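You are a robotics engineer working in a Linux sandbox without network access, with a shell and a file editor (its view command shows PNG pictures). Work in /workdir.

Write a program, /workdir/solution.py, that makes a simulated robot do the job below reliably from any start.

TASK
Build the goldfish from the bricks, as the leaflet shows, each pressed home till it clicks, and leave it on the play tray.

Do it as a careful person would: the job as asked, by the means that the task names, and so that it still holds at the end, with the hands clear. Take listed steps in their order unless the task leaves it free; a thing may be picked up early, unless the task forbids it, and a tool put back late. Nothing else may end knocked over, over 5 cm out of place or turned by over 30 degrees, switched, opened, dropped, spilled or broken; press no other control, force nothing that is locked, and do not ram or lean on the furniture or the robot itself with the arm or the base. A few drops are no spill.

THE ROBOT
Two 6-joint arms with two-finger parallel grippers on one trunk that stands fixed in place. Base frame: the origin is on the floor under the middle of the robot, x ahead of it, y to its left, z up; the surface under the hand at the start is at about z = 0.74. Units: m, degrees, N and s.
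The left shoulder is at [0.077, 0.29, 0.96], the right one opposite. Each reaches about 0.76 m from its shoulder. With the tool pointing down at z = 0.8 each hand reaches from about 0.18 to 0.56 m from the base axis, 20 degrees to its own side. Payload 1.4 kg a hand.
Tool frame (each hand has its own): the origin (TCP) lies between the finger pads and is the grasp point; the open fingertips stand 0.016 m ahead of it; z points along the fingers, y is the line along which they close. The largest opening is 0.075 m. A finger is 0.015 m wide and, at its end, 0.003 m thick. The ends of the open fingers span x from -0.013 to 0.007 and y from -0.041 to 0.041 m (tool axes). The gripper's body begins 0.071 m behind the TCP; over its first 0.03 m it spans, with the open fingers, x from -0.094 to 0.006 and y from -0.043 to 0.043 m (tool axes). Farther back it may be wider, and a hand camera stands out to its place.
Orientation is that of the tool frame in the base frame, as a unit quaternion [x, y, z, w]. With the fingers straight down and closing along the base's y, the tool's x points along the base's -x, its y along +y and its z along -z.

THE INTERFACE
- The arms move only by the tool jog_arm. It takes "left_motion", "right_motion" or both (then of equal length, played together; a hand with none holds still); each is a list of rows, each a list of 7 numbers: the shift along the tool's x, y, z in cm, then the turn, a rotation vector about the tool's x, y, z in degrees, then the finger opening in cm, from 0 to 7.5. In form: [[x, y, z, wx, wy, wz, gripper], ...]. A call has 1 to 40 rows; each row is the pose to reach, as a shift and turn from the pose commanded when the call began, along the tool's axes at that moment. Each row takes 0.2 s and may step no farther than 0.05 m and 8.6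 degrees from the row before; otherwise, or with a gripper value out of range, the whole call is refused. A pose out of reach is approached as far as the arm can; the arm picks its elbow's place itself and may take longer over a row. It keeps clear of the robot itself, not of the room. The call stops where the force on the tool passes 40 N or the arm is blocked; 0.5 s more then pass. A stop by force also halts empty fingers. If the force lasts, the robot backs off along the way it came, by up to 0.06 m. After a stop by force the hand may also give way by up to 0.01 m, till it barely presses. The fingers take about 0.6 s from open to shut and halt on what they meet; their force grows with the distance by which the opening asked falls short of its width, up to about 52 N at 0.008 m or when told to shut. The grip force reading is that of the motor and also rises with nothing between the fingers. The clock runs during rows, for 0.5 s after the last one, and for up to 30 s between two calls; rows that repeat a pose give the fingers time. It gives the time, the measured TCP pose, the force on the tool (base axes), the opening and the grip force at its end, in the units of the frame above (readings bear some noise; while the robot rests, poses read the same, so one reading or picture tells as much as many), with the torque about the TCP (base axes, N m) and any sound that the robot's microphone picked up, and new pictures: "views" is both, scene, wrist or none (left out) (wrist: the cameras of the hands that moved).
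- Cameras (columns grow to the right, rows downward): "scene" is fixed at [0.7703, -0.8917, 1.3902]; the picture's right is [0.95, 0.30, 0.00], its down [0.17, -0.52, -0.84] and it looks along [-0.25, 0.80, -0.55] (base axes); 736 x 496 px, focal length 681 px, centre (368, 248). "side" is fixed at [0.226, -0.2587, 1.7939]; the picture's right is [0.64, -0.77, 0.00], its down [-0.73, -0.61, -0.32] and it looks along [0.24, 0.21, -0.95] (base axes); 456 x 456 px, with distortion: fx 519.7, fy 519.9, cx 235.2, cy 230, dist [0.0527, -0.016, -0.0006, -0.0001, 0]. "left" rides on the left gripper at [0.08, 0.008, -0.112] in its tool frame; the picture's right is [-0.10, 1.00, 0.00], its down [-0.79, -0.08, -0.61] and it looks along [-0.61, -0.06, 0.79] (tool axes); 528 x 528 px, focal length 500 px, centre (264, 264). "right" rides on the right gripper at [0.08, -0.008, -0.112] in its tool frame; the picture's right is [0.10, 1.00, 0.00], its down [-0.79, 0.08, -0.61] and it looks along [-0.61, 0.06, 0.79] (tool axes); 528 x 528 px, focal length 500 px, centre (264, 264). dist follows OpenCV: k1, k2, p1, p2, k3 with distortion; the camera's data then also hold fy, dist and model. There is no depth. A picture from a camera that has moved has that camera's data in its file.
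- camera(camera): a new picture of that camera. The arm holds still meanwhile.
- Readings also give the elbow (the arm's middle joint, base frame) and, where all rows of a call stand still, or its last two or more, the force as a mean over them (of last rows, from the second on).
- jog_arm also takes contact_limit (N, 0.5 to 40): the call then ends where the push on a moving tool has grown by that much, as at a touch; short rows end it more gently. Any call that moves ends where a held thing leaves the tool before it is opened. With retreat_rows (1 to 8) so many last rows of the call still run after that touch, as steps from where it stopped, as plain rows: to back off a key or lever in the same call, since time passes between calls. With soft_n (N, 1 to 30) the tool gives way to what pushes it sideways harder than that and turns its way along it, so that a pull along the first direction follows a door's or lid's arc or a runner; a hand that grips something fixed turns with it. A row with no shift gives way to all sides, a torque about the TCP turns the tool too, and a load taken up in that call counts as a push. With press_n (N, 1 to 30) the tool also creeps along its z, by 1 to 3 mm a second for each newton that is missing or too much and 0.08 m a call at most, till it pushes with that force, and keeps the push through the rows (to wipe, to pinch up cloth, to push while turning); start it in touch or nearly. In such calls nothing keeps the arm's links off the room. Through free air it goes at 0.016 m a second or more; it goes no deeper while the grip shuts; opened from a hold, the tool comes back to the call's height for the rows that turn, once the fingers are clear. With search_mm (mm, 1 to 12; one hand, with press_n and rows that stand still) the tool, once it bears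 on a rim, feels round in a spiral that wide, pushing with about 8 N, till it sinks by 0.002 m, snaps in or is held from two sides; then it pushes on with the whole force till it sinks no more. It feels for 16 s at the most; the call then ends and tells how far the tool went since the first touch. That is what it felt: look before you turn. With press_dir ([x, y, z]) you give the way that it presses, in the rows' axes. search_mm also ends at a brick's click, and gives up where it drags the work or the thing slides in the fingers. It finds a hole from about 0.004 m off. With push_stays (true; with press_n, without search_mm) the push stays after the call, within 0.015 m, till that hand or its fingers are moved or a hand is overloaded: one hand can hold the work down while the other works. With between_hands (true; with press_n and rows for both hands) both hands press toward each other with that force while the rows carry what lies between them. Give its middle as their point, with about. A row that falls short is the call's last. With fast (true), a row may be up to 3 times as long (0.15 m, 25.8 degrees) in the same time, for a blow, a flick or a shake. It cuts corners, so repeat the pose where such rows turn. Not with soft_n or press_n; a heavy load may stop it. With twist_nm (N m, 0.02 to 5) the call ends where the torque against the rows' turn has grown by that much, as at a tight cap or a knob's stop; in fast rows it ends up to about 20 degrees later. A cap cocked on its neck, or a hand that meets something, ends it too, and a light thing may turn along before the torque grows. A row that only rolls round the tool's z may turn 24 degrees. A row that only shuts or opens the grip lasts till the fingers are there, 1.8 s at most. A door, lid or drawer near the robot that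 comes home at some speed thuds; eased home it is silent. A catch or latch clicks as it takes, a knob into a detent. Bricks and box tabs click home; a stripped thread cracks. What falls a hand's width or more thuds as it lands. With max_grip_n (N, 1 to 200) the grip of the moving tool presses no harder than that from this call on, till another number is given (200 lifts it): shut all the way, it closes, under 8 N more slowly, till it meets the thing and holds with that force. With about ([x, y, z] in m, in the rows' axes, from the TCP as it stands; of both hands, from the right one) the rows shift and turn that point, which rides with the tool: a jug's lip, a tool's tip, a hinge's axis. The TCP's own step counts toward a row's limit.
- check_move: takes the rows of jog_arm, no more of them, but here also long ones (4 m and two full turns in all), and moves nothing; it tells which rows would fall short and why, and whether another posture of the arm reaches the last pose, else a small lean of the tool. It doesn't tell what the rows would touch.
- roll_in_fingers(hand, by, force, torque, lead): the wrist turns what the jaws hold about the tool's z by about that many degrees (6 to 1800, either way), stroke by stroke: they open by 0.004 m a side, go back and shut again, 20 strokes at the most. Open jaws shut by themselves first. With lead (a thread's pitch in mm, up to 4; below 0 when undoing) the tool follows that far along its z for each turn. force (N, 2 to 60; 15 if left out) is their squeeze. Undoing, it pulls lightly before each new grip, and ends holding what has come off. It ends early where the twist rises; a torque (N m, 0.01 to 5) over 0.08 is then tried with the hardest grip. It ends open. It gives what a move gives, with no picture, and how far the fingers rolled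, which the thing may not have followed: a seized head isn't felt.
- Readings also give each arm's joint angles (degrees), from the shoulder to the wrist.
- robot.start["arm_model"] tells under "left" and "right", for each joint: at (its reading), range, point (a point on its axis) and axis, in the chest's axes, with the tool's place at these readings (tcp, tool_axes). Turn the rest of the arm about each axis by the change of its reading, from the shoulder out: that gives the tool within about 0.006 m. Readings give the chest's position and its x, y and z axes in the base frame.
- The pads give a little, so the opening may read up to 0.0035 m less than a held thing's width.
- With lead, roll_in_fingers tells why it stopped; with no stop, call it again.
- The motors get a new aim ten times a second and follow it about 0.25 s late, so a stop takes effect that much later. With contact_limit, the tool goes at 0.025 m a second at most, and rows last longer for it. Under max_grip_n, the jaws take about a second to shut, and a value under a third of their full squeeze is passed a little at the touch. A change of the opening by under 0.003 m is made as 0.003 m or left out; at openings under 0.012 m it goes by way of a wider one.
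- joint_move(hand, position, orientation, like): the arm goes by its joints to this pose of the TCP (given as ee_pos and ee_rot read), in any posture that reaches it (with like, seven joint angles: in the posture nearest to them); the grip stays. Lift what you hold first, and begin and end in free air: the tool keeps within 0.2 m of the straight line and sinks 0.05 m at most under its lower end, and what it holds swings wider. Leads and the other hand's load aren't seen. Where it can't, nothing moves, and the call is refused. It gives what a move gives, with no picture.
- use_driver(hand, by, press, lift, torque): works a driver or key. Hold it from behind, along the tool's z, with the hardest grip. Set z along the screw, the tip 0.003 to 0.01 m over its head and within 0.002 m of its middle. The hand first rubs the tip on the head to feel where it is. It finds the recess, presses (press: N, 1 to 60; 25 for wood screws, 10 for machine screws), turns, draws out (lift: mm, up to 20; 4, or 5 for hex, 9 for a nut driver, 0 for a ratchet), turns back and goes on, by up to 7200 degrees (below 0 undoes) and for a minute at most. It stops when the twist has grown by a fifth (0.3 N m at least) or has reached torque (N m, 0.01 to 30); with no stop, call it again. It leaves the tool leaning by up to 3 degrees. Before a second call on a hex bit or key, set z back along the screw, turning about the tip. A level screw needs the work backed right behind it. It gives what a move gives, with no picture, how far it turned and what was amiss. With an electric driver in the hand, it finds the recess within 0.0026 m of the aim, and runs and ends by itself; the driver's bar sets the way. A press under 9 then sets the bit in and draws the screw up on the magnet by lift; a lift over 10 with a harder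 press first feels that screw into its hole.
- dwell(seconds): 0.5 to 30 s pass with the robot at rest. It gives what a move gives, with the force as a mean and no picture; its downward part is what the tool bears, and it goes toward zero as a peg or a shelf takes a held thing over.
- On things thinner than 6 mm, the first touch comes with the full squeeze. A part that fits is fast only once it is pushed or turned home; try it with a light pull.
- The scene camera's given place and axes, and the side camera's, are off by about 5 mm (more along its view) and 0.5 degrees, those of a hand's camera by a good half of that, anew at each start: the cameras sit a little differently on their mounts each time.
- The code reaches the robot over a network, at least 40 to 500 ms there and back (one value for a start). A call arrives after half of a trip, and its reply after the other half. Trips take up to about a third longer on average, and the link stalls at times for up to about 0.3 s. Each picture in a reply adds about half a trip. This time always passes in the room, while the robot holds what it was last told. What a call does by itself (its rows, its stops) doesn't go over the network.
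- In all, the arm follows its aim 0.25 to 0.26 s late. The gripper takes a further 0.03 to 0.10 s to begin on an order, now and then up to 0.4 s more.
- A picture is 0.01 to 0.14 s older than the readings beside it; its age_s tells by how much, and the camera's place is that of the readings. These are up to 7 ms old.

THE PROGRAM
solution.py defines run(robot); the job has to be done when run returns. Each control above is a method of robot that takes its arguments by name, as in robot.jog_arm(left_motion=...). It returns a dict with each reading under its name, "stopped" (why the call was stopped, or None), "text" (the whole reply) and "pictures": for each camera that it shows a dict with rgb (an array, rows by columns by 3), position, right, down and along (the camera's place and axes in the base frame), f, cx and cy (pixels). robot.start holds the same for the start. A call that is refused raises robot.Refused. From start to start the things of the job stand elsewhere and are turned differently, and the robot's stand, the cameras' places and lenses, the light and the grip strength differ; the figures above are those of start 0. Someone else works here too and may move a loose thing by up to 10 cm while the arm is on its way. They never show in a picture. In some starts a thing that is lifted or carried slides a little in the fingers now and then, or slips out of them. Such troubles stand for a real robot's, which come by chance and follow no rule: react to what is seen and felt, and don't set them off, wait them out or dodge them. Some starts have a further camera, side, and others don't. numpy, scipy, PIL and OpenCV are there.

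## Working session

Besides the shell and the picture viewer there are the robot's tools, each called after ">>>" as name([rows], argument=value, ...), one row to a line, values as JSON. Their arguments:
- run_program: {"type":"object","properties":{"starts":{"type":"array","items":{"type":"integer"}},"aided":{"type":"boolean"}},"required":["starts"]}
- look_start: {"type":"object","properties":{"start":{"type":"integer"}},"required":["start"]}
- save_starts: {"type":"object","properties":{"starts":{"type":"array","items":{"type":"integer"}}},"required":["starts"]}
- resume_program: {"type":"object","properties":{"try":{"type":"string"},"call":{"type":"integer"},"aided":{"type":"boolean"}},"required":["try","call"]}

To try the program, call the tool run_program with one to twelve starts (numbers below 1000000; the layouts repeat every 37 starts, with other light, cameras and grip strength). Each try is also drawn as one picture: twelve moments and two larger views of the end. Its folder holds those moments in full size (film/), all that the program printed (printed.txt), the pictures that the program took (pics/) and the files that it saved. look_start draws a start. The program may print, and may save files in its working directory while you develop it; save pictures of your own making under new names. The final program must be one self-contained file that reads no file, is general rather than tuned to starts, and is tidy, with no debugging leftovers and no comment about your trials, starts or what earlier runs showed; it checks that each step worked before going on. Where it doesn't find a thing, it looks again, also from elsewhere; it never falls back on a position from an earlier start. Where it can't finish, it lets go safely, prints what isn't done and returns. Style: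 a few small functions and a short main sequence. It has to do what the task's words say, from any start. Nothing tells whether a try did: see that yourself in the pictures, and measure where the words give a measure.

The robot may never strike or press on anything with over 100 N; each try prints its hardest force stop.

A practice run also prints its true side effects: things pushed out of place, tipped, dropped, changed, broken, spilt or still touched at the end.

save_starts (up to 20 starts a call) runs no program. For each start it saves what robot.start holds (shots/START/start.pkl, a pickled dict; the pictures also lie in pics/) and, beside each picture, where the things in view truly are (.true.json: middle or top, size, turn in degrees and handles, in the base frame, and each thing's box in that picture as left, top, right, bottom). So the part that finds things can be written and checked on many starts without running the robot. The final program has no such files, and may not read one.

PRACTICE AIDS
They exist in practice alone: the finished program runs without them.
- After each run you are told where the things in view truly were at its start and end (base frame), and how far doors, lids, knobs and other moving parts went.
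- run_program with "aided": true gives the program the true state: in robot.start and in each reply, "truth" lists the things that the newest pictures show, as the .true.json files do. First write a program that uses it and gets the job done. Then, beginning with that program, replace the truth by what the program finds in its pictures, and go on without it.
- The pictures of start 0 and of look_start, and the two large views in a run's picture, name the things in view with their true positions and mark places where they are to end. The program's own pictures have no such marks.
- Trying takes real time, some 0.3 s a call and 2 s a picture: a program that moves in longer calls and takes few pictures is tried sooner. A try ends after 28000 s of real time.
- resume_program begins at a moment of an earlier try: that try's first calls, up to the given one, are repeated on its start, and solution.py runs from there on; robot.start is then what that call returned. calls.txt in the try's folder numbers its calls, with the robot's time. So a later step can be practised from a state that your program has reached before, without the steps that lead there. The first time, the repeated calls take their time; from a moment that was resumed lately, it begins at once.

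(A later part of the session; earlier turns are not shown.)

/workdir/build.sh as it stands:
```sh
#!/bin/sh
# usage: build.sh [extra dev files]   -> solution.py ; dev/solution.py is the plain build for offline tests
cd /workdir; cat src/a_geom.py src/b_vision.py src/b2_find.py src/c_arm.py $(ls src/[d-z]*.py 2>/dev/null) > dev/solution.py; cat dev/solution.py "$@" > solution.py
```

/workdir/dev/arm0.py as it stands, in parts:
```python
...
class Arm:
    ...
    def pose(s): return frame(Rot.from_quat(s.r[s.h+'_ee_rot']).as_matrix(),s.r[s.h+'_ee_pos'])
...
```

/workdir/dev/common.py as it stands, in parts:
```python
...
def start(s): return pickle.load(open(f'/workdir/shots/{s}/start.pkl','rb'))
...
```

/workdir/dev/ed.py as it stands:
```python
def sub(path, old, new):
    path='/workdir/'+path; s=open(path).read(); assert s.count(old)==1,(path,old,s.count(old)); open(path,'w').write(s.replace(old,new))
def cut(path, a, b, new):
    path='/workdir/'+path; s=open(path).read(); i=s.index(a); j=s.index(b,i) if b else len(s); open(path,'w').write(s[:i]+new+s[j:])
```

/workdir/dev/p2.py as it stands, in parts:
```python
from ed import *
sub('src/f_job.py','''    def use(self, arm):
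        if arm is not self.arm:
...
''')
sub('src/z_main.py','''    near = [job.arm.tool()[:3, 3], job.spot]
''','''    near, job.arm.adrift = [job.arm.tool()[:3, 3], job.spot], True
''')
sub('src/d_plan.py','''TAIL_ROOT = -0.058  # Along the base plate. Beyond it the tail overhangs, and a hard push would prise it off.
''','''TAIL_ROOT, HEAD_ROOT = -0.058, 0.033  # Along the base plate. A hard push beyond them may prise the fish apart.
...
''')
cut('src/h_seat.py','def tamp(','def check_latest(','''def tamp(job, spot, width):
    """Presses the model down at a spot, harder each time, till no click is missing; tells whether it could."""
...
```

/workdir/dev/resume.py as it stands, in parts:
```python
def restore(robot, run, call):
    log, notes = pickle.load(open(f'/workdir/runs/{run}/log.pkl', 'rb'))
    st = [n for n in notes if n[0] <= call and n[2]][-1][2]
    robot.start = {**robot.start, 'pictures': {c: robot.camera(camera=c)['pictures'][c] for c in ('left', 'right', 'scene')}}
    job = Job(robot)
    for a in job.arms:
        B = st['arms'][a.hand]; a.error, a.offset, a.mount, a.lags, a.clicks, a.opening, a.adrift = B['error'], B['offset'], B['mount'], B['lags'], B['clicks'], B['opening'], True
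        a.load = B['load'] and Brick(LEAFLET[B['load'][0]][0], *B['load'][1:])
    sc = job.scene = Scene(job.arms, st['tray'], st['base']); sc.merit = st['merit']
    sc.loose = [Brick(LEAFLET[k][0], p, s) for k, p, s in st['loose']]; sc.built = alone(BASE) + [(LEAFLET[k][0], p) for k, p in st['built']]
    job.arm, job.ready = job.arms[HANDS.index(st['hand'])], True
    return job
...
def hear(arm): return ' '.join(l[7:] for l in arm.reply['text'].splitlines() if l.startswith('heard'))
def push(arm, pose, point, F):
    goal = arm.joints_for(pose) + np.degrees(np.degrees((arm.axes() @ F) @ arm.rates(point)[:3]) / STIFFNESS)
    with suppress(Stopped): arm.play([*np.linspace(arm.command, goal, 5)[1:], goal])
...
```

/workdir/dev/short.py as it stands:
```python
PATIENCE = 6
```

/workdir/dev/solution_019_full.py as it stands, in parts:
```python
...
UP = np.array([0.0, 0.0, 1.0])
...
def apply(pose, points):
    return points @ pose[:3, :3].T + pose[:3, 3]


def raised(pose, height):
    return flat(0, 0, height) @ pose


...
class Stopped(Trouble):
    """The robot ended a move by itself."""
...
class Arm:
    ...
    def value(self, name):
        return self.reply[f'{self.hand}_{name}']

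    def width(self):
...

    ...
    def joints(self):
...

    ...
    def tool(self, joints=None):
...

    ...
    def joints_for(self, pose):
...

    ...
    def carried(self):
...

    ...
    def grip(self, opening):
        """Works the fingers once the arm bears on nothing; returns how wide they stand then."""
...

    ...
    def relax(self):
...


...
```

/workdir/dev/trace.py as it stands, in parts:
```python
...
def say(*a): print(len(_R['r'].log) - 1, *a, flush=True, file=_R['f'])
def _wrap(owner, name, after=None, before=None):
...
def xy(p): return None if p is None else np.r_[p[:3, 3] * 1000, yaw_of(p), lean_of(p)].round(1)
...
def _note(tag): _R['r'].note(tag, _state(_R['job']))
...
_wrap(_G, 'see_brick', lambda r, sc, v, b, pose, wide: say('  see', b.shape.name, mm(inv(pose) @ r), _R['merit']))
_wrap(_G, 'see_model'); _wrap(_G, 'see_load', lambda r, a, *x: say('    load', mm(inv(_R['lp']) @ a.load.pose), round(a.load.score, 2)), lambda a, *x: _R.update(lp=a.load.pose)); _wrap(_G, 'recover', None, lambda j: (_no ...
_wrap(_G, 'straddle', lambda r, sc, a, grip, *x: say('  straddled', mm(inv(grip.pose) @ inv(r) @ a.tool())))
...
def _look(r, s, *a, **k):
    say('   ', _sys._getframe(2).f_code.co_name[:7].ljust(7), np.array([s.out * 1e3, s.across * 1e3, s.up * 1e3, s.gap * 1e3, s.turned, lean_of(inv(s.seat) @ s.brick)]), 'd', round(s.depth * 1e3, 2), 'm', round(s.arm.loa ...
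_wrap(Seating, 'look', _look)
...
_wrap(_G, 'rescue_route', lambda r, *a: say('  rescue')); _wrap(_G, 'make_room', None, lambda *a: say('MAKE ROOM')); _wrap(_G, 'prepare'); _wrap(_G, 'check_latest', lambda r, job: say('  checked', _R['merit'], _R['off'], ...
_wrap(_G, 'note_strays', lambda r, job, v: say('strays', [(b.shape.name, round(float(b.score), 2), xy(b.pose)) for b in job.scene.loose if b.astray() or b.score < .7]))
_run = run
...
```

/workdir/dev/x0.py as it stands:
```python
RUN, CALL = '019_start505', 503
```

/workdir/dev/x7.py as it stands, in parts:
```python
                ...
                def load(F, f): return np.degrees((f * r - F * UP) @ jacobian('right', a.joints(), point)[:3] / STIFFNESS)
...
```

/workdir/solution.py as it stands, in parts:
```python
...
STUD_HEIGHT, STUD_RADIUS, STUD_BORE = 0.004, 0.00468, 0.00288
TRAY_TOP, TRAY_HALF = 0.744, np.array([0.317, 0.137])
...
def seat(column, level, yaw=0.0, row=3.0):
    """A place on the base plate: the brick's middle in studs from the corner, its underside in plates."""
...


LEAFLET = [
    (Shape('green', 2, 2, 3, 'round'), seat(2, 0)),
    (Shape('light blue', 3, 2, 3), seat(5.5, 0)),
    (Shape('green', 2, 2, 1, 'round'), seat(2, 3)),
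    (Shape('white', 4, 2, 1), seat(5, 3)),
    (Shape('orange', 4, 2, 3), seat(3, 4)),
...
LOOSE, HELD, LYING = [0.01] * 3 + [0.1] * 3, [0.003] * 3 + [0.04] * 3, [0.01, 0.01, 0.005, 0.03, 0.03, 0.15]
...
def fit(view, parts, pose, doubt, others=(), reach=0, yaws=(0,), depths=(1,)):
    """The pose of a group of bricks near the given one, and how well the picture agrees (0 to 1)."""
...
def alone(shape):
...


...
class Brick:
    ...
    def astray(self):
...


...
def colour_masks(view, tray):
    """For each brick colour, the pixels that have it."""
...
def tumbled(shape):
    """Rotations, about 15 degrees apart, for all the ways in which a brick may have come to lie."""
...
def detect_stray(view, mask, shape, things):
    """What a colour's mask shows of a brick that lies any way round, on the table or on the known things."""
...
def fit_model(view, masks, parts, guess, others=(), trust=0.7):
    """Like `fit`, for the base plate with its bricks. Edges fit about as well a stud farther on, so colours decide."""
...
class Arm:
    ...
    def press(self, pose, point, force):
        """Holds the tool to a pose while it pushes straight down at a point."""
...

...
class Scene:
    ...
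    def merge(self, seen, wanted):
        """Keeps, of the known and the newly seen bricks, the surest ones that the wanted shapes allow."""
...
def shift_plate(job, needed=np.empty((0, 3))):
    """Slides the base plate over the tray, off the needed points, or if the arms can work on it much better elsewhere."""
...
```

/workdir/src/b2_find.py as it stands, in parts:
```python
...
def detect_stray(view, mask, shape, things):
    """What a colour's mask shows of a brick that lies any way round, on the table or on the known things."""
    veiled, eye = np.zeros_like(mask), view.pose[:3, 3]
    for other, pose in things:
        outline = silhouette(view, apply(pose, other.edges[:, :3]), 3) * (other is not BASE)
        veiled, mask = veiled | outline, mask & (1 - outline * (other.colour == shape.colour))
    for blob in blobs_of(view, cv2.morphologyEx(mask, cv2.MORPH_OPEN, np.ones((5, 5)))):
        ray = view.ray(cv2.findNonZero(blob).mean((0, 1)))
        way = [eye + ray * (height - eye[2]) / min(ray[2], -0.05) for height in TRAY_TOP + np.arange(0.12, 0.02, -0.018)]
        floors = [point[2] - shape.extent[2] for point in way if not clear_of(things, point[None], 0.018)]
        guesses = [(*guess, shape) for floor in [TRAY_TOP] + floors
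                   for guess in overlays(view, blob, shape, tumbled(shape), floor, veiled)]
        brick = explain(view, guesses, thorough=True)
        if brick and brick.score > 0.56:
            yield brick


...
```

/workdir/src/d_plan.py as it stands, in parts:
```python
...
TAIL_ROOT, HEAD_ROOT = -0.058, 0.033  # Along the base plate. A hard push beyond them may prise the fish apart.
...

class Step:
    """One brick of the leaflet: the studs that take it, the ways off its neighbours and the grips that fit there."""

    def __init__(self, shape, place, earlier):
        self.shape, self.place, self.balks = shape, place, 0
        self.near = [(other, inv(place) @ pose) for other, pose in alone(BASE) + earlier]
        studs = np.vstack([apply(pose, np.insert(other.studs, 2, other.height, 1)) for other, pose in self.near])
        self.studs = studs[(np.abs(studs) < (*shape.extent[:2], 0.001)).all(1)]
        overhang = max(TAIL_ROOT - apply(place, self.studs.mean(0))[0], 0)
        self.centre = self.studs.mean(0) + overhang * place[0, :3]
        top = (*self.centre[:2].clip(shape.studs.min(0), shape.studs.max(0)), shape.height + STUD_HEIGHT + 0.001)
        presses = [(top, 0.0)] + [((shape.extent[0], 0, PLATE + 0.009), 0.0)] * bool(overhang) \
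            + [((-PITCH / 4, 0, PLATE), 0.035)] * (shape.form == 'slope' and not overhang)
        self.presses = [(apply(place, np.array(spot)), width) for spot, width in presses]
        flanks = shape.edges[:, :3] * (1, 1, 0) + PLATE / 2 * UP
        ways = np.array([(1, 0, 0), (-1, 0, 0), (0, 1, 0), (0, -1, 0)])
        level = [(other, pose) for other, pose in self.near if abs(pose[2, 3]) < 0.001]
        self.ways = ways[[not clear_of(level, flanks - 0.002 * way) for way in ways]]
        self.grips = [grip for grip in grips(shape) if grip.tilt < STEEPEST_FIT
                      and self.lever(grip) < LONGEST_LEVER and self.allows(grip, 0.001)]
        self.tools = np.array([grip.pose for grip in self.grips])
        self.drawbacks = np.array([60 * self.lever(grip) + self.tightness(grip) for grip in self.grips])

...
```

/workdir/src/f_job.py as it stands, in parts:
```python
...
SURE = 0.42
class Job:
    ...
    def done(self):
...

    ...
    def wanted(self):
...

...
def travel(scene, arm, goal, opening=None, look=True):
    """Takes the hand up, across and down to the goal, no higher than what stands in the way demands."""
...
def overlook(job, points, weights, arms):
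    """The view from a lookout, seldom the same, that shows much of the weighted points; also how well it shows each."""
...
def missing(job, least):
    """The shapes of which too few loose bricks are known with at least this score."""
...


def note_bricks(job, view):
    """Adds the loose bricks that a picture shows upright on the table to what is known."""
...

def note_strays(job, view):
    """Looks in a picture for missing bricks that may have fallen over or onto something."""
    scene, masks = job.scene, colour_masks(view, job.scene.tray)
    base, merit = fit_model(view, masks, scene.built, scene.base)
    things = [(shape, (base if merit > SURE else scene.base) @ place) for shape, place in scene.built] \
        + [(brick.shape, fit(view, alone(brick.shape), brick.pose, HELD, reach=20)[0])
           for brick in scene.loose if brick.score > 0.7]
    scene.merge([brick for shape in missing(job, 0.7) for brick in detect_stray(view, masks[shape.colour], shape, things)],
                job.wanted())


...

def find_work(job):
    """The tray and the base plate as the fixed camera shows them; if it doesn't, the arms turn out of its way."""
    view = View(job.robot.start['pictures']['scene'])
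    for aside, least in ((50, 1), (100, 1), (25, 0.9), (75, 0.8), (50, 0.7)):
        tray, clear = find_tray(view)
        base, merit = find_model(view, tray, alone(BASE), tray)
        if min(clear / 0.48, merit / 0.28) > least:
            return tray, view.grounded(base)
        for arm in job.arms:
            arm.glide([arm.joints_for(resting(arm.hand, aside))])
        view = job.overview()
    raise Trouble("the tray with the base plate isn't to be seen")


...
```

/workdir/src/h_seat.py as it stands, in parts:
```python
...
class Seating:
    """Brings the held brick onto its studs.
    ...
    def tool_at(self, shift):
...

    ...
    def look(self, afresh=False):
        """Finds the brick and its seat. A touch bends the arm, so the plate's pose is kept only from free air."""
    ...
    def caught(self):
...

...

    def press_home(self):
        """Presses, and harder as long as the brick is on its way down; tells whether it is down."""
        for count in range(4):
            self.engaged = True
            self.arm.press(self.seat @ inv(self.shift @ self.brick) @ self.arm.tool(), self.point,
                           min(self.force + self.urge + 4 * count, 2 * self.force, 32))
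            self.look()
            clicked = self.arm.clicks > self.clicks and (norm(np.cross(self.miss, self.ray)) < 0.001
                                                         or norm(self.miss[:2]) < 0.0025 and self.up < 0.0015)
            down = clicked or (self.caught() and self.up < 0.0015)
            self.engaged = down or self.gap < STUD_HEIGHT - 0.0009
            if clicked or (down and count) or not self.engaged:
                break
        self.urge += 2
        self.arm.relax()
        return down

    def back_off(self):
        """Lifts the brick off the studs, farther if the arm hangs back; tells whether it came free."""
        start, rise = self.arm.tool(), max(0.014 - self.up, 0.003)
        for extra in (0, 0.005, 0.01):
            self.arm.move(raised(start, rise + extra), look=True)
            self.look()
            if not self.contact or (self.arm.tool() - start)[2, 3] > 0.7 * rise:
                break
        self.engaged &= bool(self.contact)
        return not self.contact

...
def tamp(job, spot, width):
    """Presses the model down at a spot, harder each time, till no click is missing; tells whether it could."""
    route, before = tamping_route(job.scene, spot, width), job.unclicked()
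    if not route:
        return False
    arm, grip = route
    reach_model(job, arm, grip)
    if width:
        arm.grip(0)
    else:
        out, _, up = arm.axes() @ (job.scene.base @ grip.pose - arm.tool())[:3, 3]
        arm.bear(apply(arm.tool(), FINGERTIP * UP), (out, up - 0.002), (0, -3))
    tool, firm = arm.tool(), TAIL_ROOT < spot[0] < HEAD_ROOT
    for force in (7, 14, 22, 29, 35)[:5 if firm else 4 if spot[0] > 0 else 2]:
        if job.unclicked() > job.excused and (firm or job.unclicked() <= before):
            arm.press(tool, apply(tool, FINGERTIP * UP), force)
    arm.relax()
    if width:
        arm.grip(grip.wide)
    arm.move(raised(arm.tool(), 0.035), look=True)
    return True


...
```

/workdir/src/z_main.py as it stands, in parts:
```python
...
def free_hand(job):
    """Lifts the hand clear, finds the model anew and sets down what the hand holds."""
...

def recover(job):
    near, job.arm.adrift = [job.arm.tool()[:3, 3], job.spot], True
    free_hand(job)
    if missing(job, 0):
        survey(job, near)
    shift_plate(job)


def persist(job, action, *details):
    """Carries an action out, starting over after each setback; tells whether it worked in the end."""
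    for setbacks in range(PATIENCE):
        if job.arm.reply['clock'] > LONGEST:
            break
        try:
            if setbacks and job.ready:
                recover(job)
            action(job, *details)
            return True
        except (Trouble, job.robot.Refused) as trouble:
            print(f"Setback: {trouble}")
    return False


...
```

View /workdir/dev/v.png

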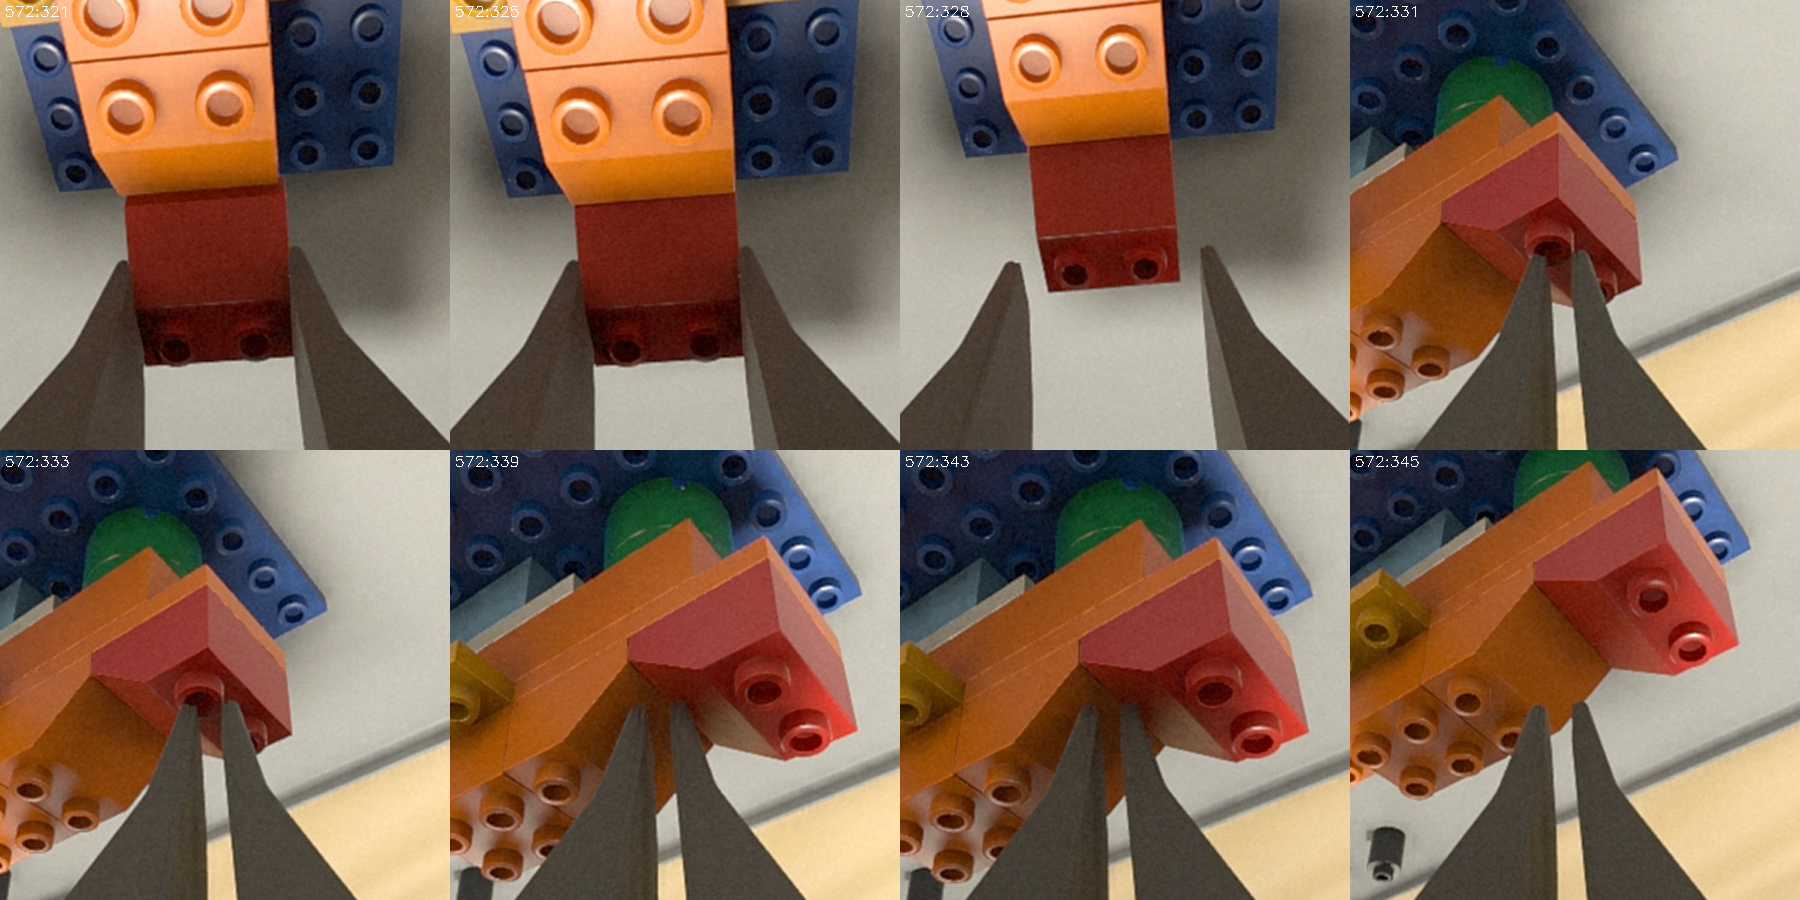

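```bash
cd /workdir && sed -i "s/a.opening, a.adrift = B\['error'\], B\['offset'\], B\['mount'\], B\['lags'\], B\['clicks'\], B\['opening'\], True/a.opening, a.command = B['error'], B['offset'], B['mount'], B['lags'], B['clicks'], B['opening'], B['command']/" dev/resume.py && echo "RUN, CALL = '028_start572', 324" > dev/x0.py && cat > dev/x8.py <<'E'
def zs(robot, names=('red two-by-two', 'two-by-four building plate', 'two-by-two sloped')):
    T = {}
    for c in ('scene',):
        for t in robot.camera(camera=c)['truth']:
            if any(n in t['name'] for n in names) and t['centre'][2] > .78: T[(t['name'][:26], t['centre'][1])] = (t['centre'][2], t.get('foot_top_z'), t.get('tilt'))
    print([(k[0], v) for k, v in T.items()])
def _run(robot):
    job = restore(robot, RUN, CALL); sc = job.scene; arm = job.arm
    zs(robot)
    t = arm.tool(); step = job.steps[len(job.done())]; B = t @ arm.load.pose
    for f in (20, 26, 32):
        for d in ((-5, 0), (5, 0), (0, 6), (0, -6), (0, 0)):
            p = apply(B, step.centre + np.r_[d, 0] / 1000)
            push(arm, t, p, -f * UP); print(f, d, arm.value('ft_force'), hear(arm))
        zs(robot)
    arm.relax(); print(hear(arm))
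E
./build.sh dev/tap.py dev/trace.py dev/resume.py dev/x0.py dev/x8.py
```

```text
(no output)
```

>>> resume_program(try="028_start572", call=324, aided=true)

```text
start 572: the program ran to its end; ended at 818 s after 23 calls; force stops 0; side effects: goldfish is still touched; picture: runs/029_start572/film.png
truly, at the start (base frame, m): play tray top [0.506, 0.071, 0.744], turned 70.0 degrees; blue base plate middle [0.569, 0.05, 0.749], turned -109.0 degrees; light blue two-by-three brick middle [0.418, 0.08, 0.756], turned 70.0 degrees; green round brick middle [0.645, 0.169, 0.756], turned 72.0 degrees; white two-by-four building plate middle [0.453, -0.189, 0.749], turned 73.0 degrees; green round plate middle [0.587, 0.193, 0.749], turned -108.0 degrees; orange two-by-four brick middle [0.395, -0.17, 0.756], turned -108.0 degrees; orange two-by-three brick middle [0.553, 0.277, 0.756], turned -107.0 degrees; yellow two-by-four building plate middle [0.616, 0.267, 0.749], turned -109.0 degrees; orange two-by-three building plate middle [0.391, 0.007, 0.749], turned 69.0 degrees; orange two-by-four building plate middle [0.337, -0.146, 0.749], turned 71.0 degrees; orange two-by-two brick middle [0.666, 0.231, 0.756], turned 68.0 degrees; orange two-by-two sloped brick middle [0.533, 0.213, 0.756], turned 69.0 degrees; red two-by-two sloped brick middle [0.476, -0.115, 0.756], turned -112.0 degrees; white one-by-two brick middle [0.512, -0.23, 0.756], turned 67.0 degrees; black round brick middle [0.532, -0.177, 0.756], turned -107.0 degrees
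truly, at the end (base frame, m): play tray top [0.506, 0.071, 0.744], turned 70.0 degrees; blue base plate middle [0.497, 0.019, 0.749], turned -111.0 degrees; light blue two-by-three brick middle [0.494, 0.011, 0.762], turned 69.0 degrees; green round brick middle [0.513, 0.064, 0.762], turned -111.0 degrees; white two-by-four building plate middle [0.496, 0.019, 0.775], turned 69.0 degrees; green round plate middle [0.513, 0.064, 0.775], turned -111.0 degrees; orange two-by-four brick middle [0.508, 0.049, 0.788], turned -111.0 degrees; orange two-by-three brick middle [0.488, -0.004, 0.788], turned 69.0 degrees; yellow two-by-four building plate middle [0.496, 0.019, 0.801], turned 159.0 degrees; orange two-by-three building plate middle [0.482, -0.019, 0.801], turned 69.0 degrees; orange two-by-four building plate middle [0.513, 0.064, 0.801], turned 69.0 degrees; orange two-by-two brick middle [0.496, 0.019, 0.813], turned 69.0 degrees; orange two-by-two sloped brick middle [0.508, 0.049, 0.813], turned 69.0 degrees; red two-by-two sloped brick middle [0.519, 0.079, 0.813], turned -111.0 degrees; white one-by-two brick middle [0.512, -0.231, 0.756], turned 67.0 degrees; black round brick middle [0.532, -0.177, 0.756], turned -107.0 degrees
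[('yellow two-by-four buildin', (0.8, [0.795, 0.806], 0)), ('orange two-by-four buildin', (0.801, [0.795, 0.806], 0)), ('orange two-by-two sloped b', (0.813, [0.802, 0.825], 0)), ('red two-by-two sloped bric', (0.814, [0.802, 0.826], 1))]
20 (-5, 0) [-1.5, 0.4, 20.2] 
20 (5, 0) [2.2, -1.1, 21.0] 
20 (0, 6) [1.5, 0.5, 20.3] 
20 (0, -6) [0.2, 0.1, 20.2] 
20 (0, 0) [2.1, -1.2, 20.4] 
[('yellow two-by-four buildin', (0.8, [0.795, 0.806], 0)), ('orange two-by-four buildin', (0.801, [0.795, 0.806], 0)), ('orange two-by-two sloped b', (0.813, [0.802, 0.825], 0)), ('red two-by-two sloped bric', (0.814, [0.802, 0.826], 1))]
26 (-5, 0) [0.8, -0.1, 25.9] 
26 (5, 0) [2.6, -2.3, 26.6] click, pop
26 (0, 6) [0.7, 0.7, 26.7] click, pop
26 (0, -6) [1.5, -1.0, 26.8] click
26 (0, 0) [1.8, -0.9, 26.2] 
[('yellow two-by-four buildin', (0.801, [0.795, 0.806], 0)), ('orange two-by-four buildin', (0.8, [0.795, 0.806], 0)), ('orange two-by-two sloped b', (0.813, [0.801, 0.825], 0)), ('red two-by-two sloped bric', (0.813, [0.801, 0.825], 1))]
32 (-5, 0) [-1.4, 1.9, 30.7] 
32 (5, 0) [2.6, -1.6, 31.7] 
32 (0, 6) [-0.5, 0.2, 31.0] 
32 (0, -6) [0.6, -2.0, 30.2] 
32 (0, 0) [-2.1, -0.2, 31.7] 
[('yellow two-by-four buildin', (0.801, [0.795, 0.806], 0)), ('orange two-by-four buildin', (0.8, [0.795, 0.806], 0)), ('orange two-by-two sloped b', (0.813, [0.801, 0.825], 0)), ('red two-by-two sloped bric', (0.813, [0.801, 0.825], 1))]

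real time 98 in calls 97 calls 24 pictures 8 clock 818.0
BUILT 11
```

```bash
cd /workdir
cat > dev/p1.py <<'E'
from ed import *
sub('src/d_plan.py', """        level = [(other, pose) for other, pose in self.near if abs(pose[2, 3]) < 0.001]
""", """        self.leans = [lean for lean in 0.3 * np.ptp(self.studs, axis=0) * ways
                      if norm(lean) > 0.001 and bears_hard_push(apply(place, self.centre + lean))]
        level = [(other, pose) for other, pose in self.near if abs(pose[2, 3]) < 0.001]
""")
sub('src/d_plan.py', """class Step:
""", """def bears_hard_push(spot):
    return TAIL_ROOT - 0.001 < spot[0] < HEAD_ROOT


class Step:
""")
sub('src/h_seat.py', "arm.tool(), TAIL_ROOT < spot[0] < HEAD_ROOT", "arm.tool(), bears_hard_push(spot)")
cut('src/h_seat.py', "    def press_home(self):", "    def back_off(self):", '''    def press(self, force, lean=(0, 0, 0)):
        """Presses the brick down in the middle of its studs, or off that by `lean`; tells whether it has clicked."""
        self.arm.press(self.seat @ inv(self.shift @ self.brick) @ self.arm.tool(),
                       self.point + self.seat[:3, :3] @ lean, min(force, 2 * self.force, 32))
        self.look()
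        return self.arm.clicks > self.clicks

    def press_home(self):
        """Presses, harder as long as the brick is on its way down, and rocks it for its click; tells if it is down."""
        for count in range(4):
            self.engaged = True
            clicked = self.press(self.force + self.urge + 4 * count) and (
                norm(np.cross(self.miss, self.ray)) < 0.001 or norm(self.miss[:2]) < 0.0025 and self.up < 0.0015)
            down = clicked or (self.caught() and self.up < 0.0015)
            self.engaged = down or self.gap < STUD_HEIGHT - 0.0009
            if clicked or (down and count) or not self.engaged:
                break
        for force, lean in product((28, 32), self.step.leans):
            clicked = clicked or (down and self.press(force, lean))
        self.urge += 2
        self.arm.relax()
        return down

''')
cut('src/f_job.py', "def note_strays(job, view):", "def find_work(job):", '''def note_stray(job, view, shape):
    """Looks in a picture for a brick that may have fallen over or onto something."""
    scene, masks = job.scene, colour_masks(view, job.scene.tray)
    base, merit = fit_model(view, masks, scene.built, scene.base)
    things = [(other, (base if merit > SURE else scene.base) @ place) for other, place in scene.built] \\
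        + [(brick.shape, fit(view, alone(brick.shape), brick.pose, HELD, reach=20)[0])
           for brick in scene.loose if brick.score > 0.7 or brick.shape is not shape]
    scene.merge(list(detect_stray(view, masks[shape.colour], shape, things)), job.wanted())


def survey(job, near=(), stray=None):
    """Looks over the tray and around it, first near the given points, until all bricks or the stray one are found."""
    grid = np.mgrid[-0.42:0.42:29j, -0.27:0.12:14j, 0:1].reshape(3, -1).T
    points, weights = apply(job.scene.tray, grid), np.where((np.abs(grid[:, :2]) < TRAY_HALF).all(1), 1, 0.04)
    if near:
        weights = np.sqrt(weights) * sum(np.exp(-norm((points - spot)[:, :2], axis=1) / 0.05) for spot in near)
    for count in range(14):
        view, shown = overlook(job, points, weights, job.arms)
        weights *= 1 - 0.85 * shown
        note_bricks(job, view)
        if stray in missing(job, 0.7):
            note_stray(job, view, stray)
        if not any(stray in (shape, None) for shape in missing(job, 0.7 - 0.012 * count)):
            return


''')
cut('src/z_main.py', "def recover(job):", "def persist(", '''def recover(job, doubtful):
    """Frees the hand and finds things anew. Only a brick that stays missing or in doubt is taken to have tumbled."""
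    near, job.arm.adrift = [job.arm.tool()[:3, 3], job.spot], True
    free_hand(job)
    job.scene.loose = [brick for brick in job.scene.loose if not brick.astray()]
    if missing(job, 0):
        survey(job, near)
    for shape in set(job.wanted()[:1]) & set(missing(job, 0.7 * doubtful)):
        survey(job, near, shape)
    shift_plate(job)


''')
sub('src/z_main.py', "                recover(job)\n", "                recover(job, doubtful=setbacks % 2 == 0)\n")
E
cat dev/ed.py; cd dev; python p1.py; cd ..; ./build.sh; cd dev; python -c "
from solution import *
for n,p in enumerate(LEAFLET):
    s=Step(*p,LEAFLET[:n]); print(n+1,s.shape.name,[(l[:2]*1000).round().tolist() for l in s.leans])
"; python show.py -p 028_start558:219,220,221,222,223; sed -n '/^21[0-9] /p;/^22[0-4] /p' ../runs/028_start558/trace.txt | cut -c1-200
```

```text
def sub(path, old, new):
    path='/workdir/'+path; s=open(path).read(); assert s.count(old)==1,(path,old,s.count(old)); open(path,'w').write(s.replace(old,new))
def cut(path, a, b, new):
    path='/workdir/'+path; s=open(path).read(); i=s.index(a); j=s.index(b,i) if b else len(s); open(path,'w').write(s[:i]+new+s[j:])
1 green 2x2 round brick [[5.0, 0.0], [-5.0, 0.0], [0.0, 5.0], [0.0, -5.0]]
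2 light blue 2x3 brick [[10.0, 0.0], [-10.0, 0.0], [0.0, 5.0], [0.0, -5.0]]
3 green 2x2 round plate [[5.0, 0.0], [-5.0, 0.0], [0.0, 5.0], [0.0, -5.0]]
4 white 2x4 plate [[10.0, 0.0], [-10.0, 0.0], [0.0, 5.0], [0.0, -5.0]]
5 orange 2x4 brick [[14.0, 0.0], [-14.0, 0.0], [0.0, 5.0], [0.0, -5.0]]
6 orange 2x3 brick [[5.0, 0.0], [-5.0, 0.0], [0.0, 5.0], [0.0, -5.0]]
7 yellow 2x4 plate [[5.0, 0.0], [-5.0, 0.0], [0.0, 5.0], [0.0, -5.0]]
8 orange 2x4 plate [[10.0, 0.0], [-10.0, 0.0], [0.0, 5.0], [0.0, -5.0]]
9 orange 2x3 plate [[-5.0, 0.0], [0.0, 5.0], [0.0, -5.0]]
10 orange 2x2 sloped brick [[5.0, 0.0], [-5.0, 0.0], [0.0, 5.0], [0.0, -5.0]]
11 orange 2x2 brick [[5.0, 0.0], [-5.0, 0.0], [0.0, 5.0], [0.0, -5.0]]
12 red 2x2 sloped brick [[5.0, 0.0], [0.0, 5.0], [0.0, -5.0]]
13 white 1x2 brick [[5.0, 0.0], [-5.0, 0.0]]
14 black 1x1 round brick []
15 black 1x1 round brick []
16 red 2x3 sloped brick [[10.0, 0.0], [-10.0, 0.0], [0.0, 5.0], [0.0, -5.0]]
17 orange 2x2 sloped brick [[-5.0, 0.0], [0.0, 5.0], [0.0, -5.0]]
210     draw_in [-0.19  0.05  2.88  2.69 -0.02  1.  ] d 0.48 m 0.53 0.58 F 1.8
211     heard: click
211     press_h [-0.22  0.03 -0.15 -0.25  0.09  0.5 ] d 0.48 m 0.54 0.57 F 15.2
214   checked 0.6 0.15 0
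214 DONE 9 unclicked 0 merit 0.53 clock 541.7 real 972
214 STEP 10 orange 2x2 sloped brick
214 TROUBLE in fetch the orange 2x2 sloped brick can't be fetched from where it seems to lie
214 RECOVER
218 find_model [ 384.9   -7.9  746.5 -100.8    0.2] 0.49
218 level right [-2.53  2.04  3.08] [ 6.22 -3.28 -1.64] [ 384.2   -7.8  744.  -100.8    0. ]
219 noted right 6 of 8 []
219 strays [('orange 2x2 sloped brick', 0.69, array([519. , 153.8, 744. ,  75.3,   0. ]))]
220 noted right 6 of 8 []
220 strays [('orange 2x2 sloped brick', 0.78, array([402.6,  -7.9, 774.9, 169.8,  94.8]))]
221 noted right 7 of 8 []
221 strays [('orange 2x2 sloped brick', 0.78, array([402.6,  -7.9, 774.9, 169.8,  94.8]))]
222 noted right 7 of 8 []
222 strays [('orange 2x2 sloped brick', 0.78, array([402.6,  -7.9, 774.9, 169.8,  94.8]))]
223 noted right 7 of 8 []
223 strays []
224 noted right 8 of 8 []
224 plate [ 384.2   -7.8  744.  -100.8    0. ]
224 STEP 10 orange 2x2 sloped brick
224  take orange 2x2 sloped brick left yaw -180 tilt 2 tip [0.   0.   7.21] at [521.3 165.1 744.   77.6   0. ]
```

View /workdir/dev/v.png

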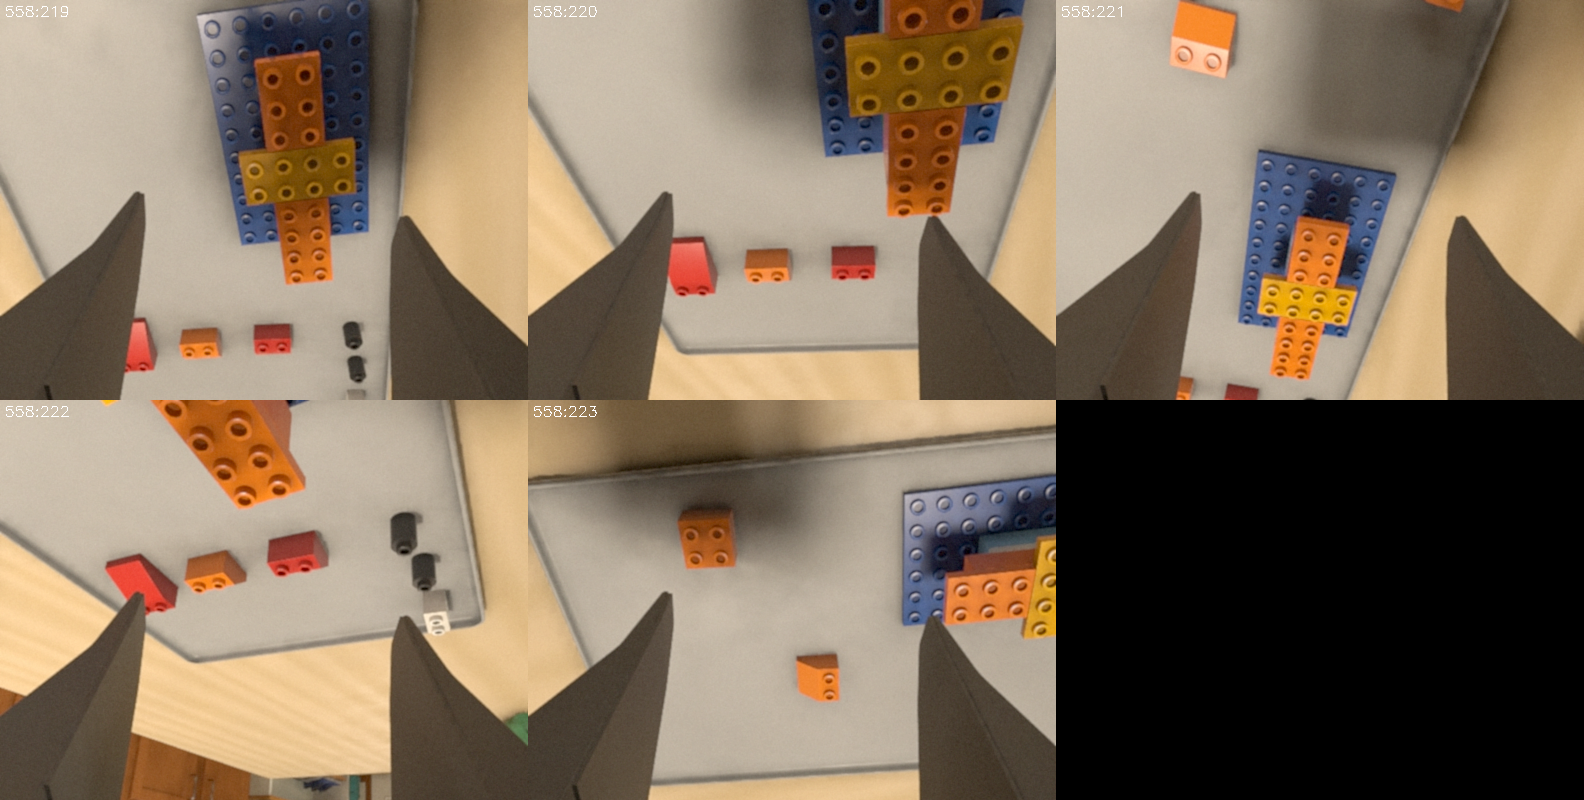

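```bash
cd /workdir && cat > dev/p1.py <<'E'
from ed import *
sub('src/b2_find.py', """        veiled, mask = veiled | outline, mask & (1 - outline * (other.colour == shape.colour))
""", """        alike = other.colour == shape.colour or (mask & outline).sum() > 0.5 * (view.free & outline).sum()
        veiled, mask = veiled | outline, mask & (1 - outline * alike)
""")
sub('dev/trace.py', "_wrap(_G, 'note_strays', lambda r, job, v:", "_wrap(_G, 'note_stray', lambda r, job, v, s:")
sub('dev/trace.py', "lambda j: (_note('recover')", "lambda j, **k: (_note('recover')")
sub('dev/trace.py', "_sys._getframe(2).f_code.co_name[:7]", "_sys._getframe(2).f_code.co_name.replace('press', 'press_h')[:7]")
E
cd dev; python p1.py; cat > drop.py <<'E'
LONGEST = 1150
_fetch = fetch; _dropped = set()
def fetch(job, step):
    arm = _fetch(job, step); n = len(job.done())
    rng = np.random.default_rng([n, int(abs(job.robot.start['left_ee_pos'][1]) * 1e4)])
    if n not in _dropped and rng.random() < 0.45:
        _dropped.add(n); share = min(rng.random() * 1.4, 1)
        s = Seating(job.scene, arm, step); goal = s.tool_at(s.over * UP); a, b = arm.joints(), arm.joints_for(goal)
        pose = arm.tool(a + share * (b - a)); pose = raised(pose, max(goal[2, 3] - pose[2, 3], 0))
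        travel(job.scene, arm, pose, look=False); say('DROP', round(share, 2), xy(arm.carried()[0][1]))
        arm.grip(arm.width() + 0.008); arm.grip(0)
        raise Stopped('dropped')
    return arm
E
cd ..; ./build.sh dev/tap.py dev/trace.py dev/short.py dev/drop.py; python -c "import solution"
```

```text
(no output)
```

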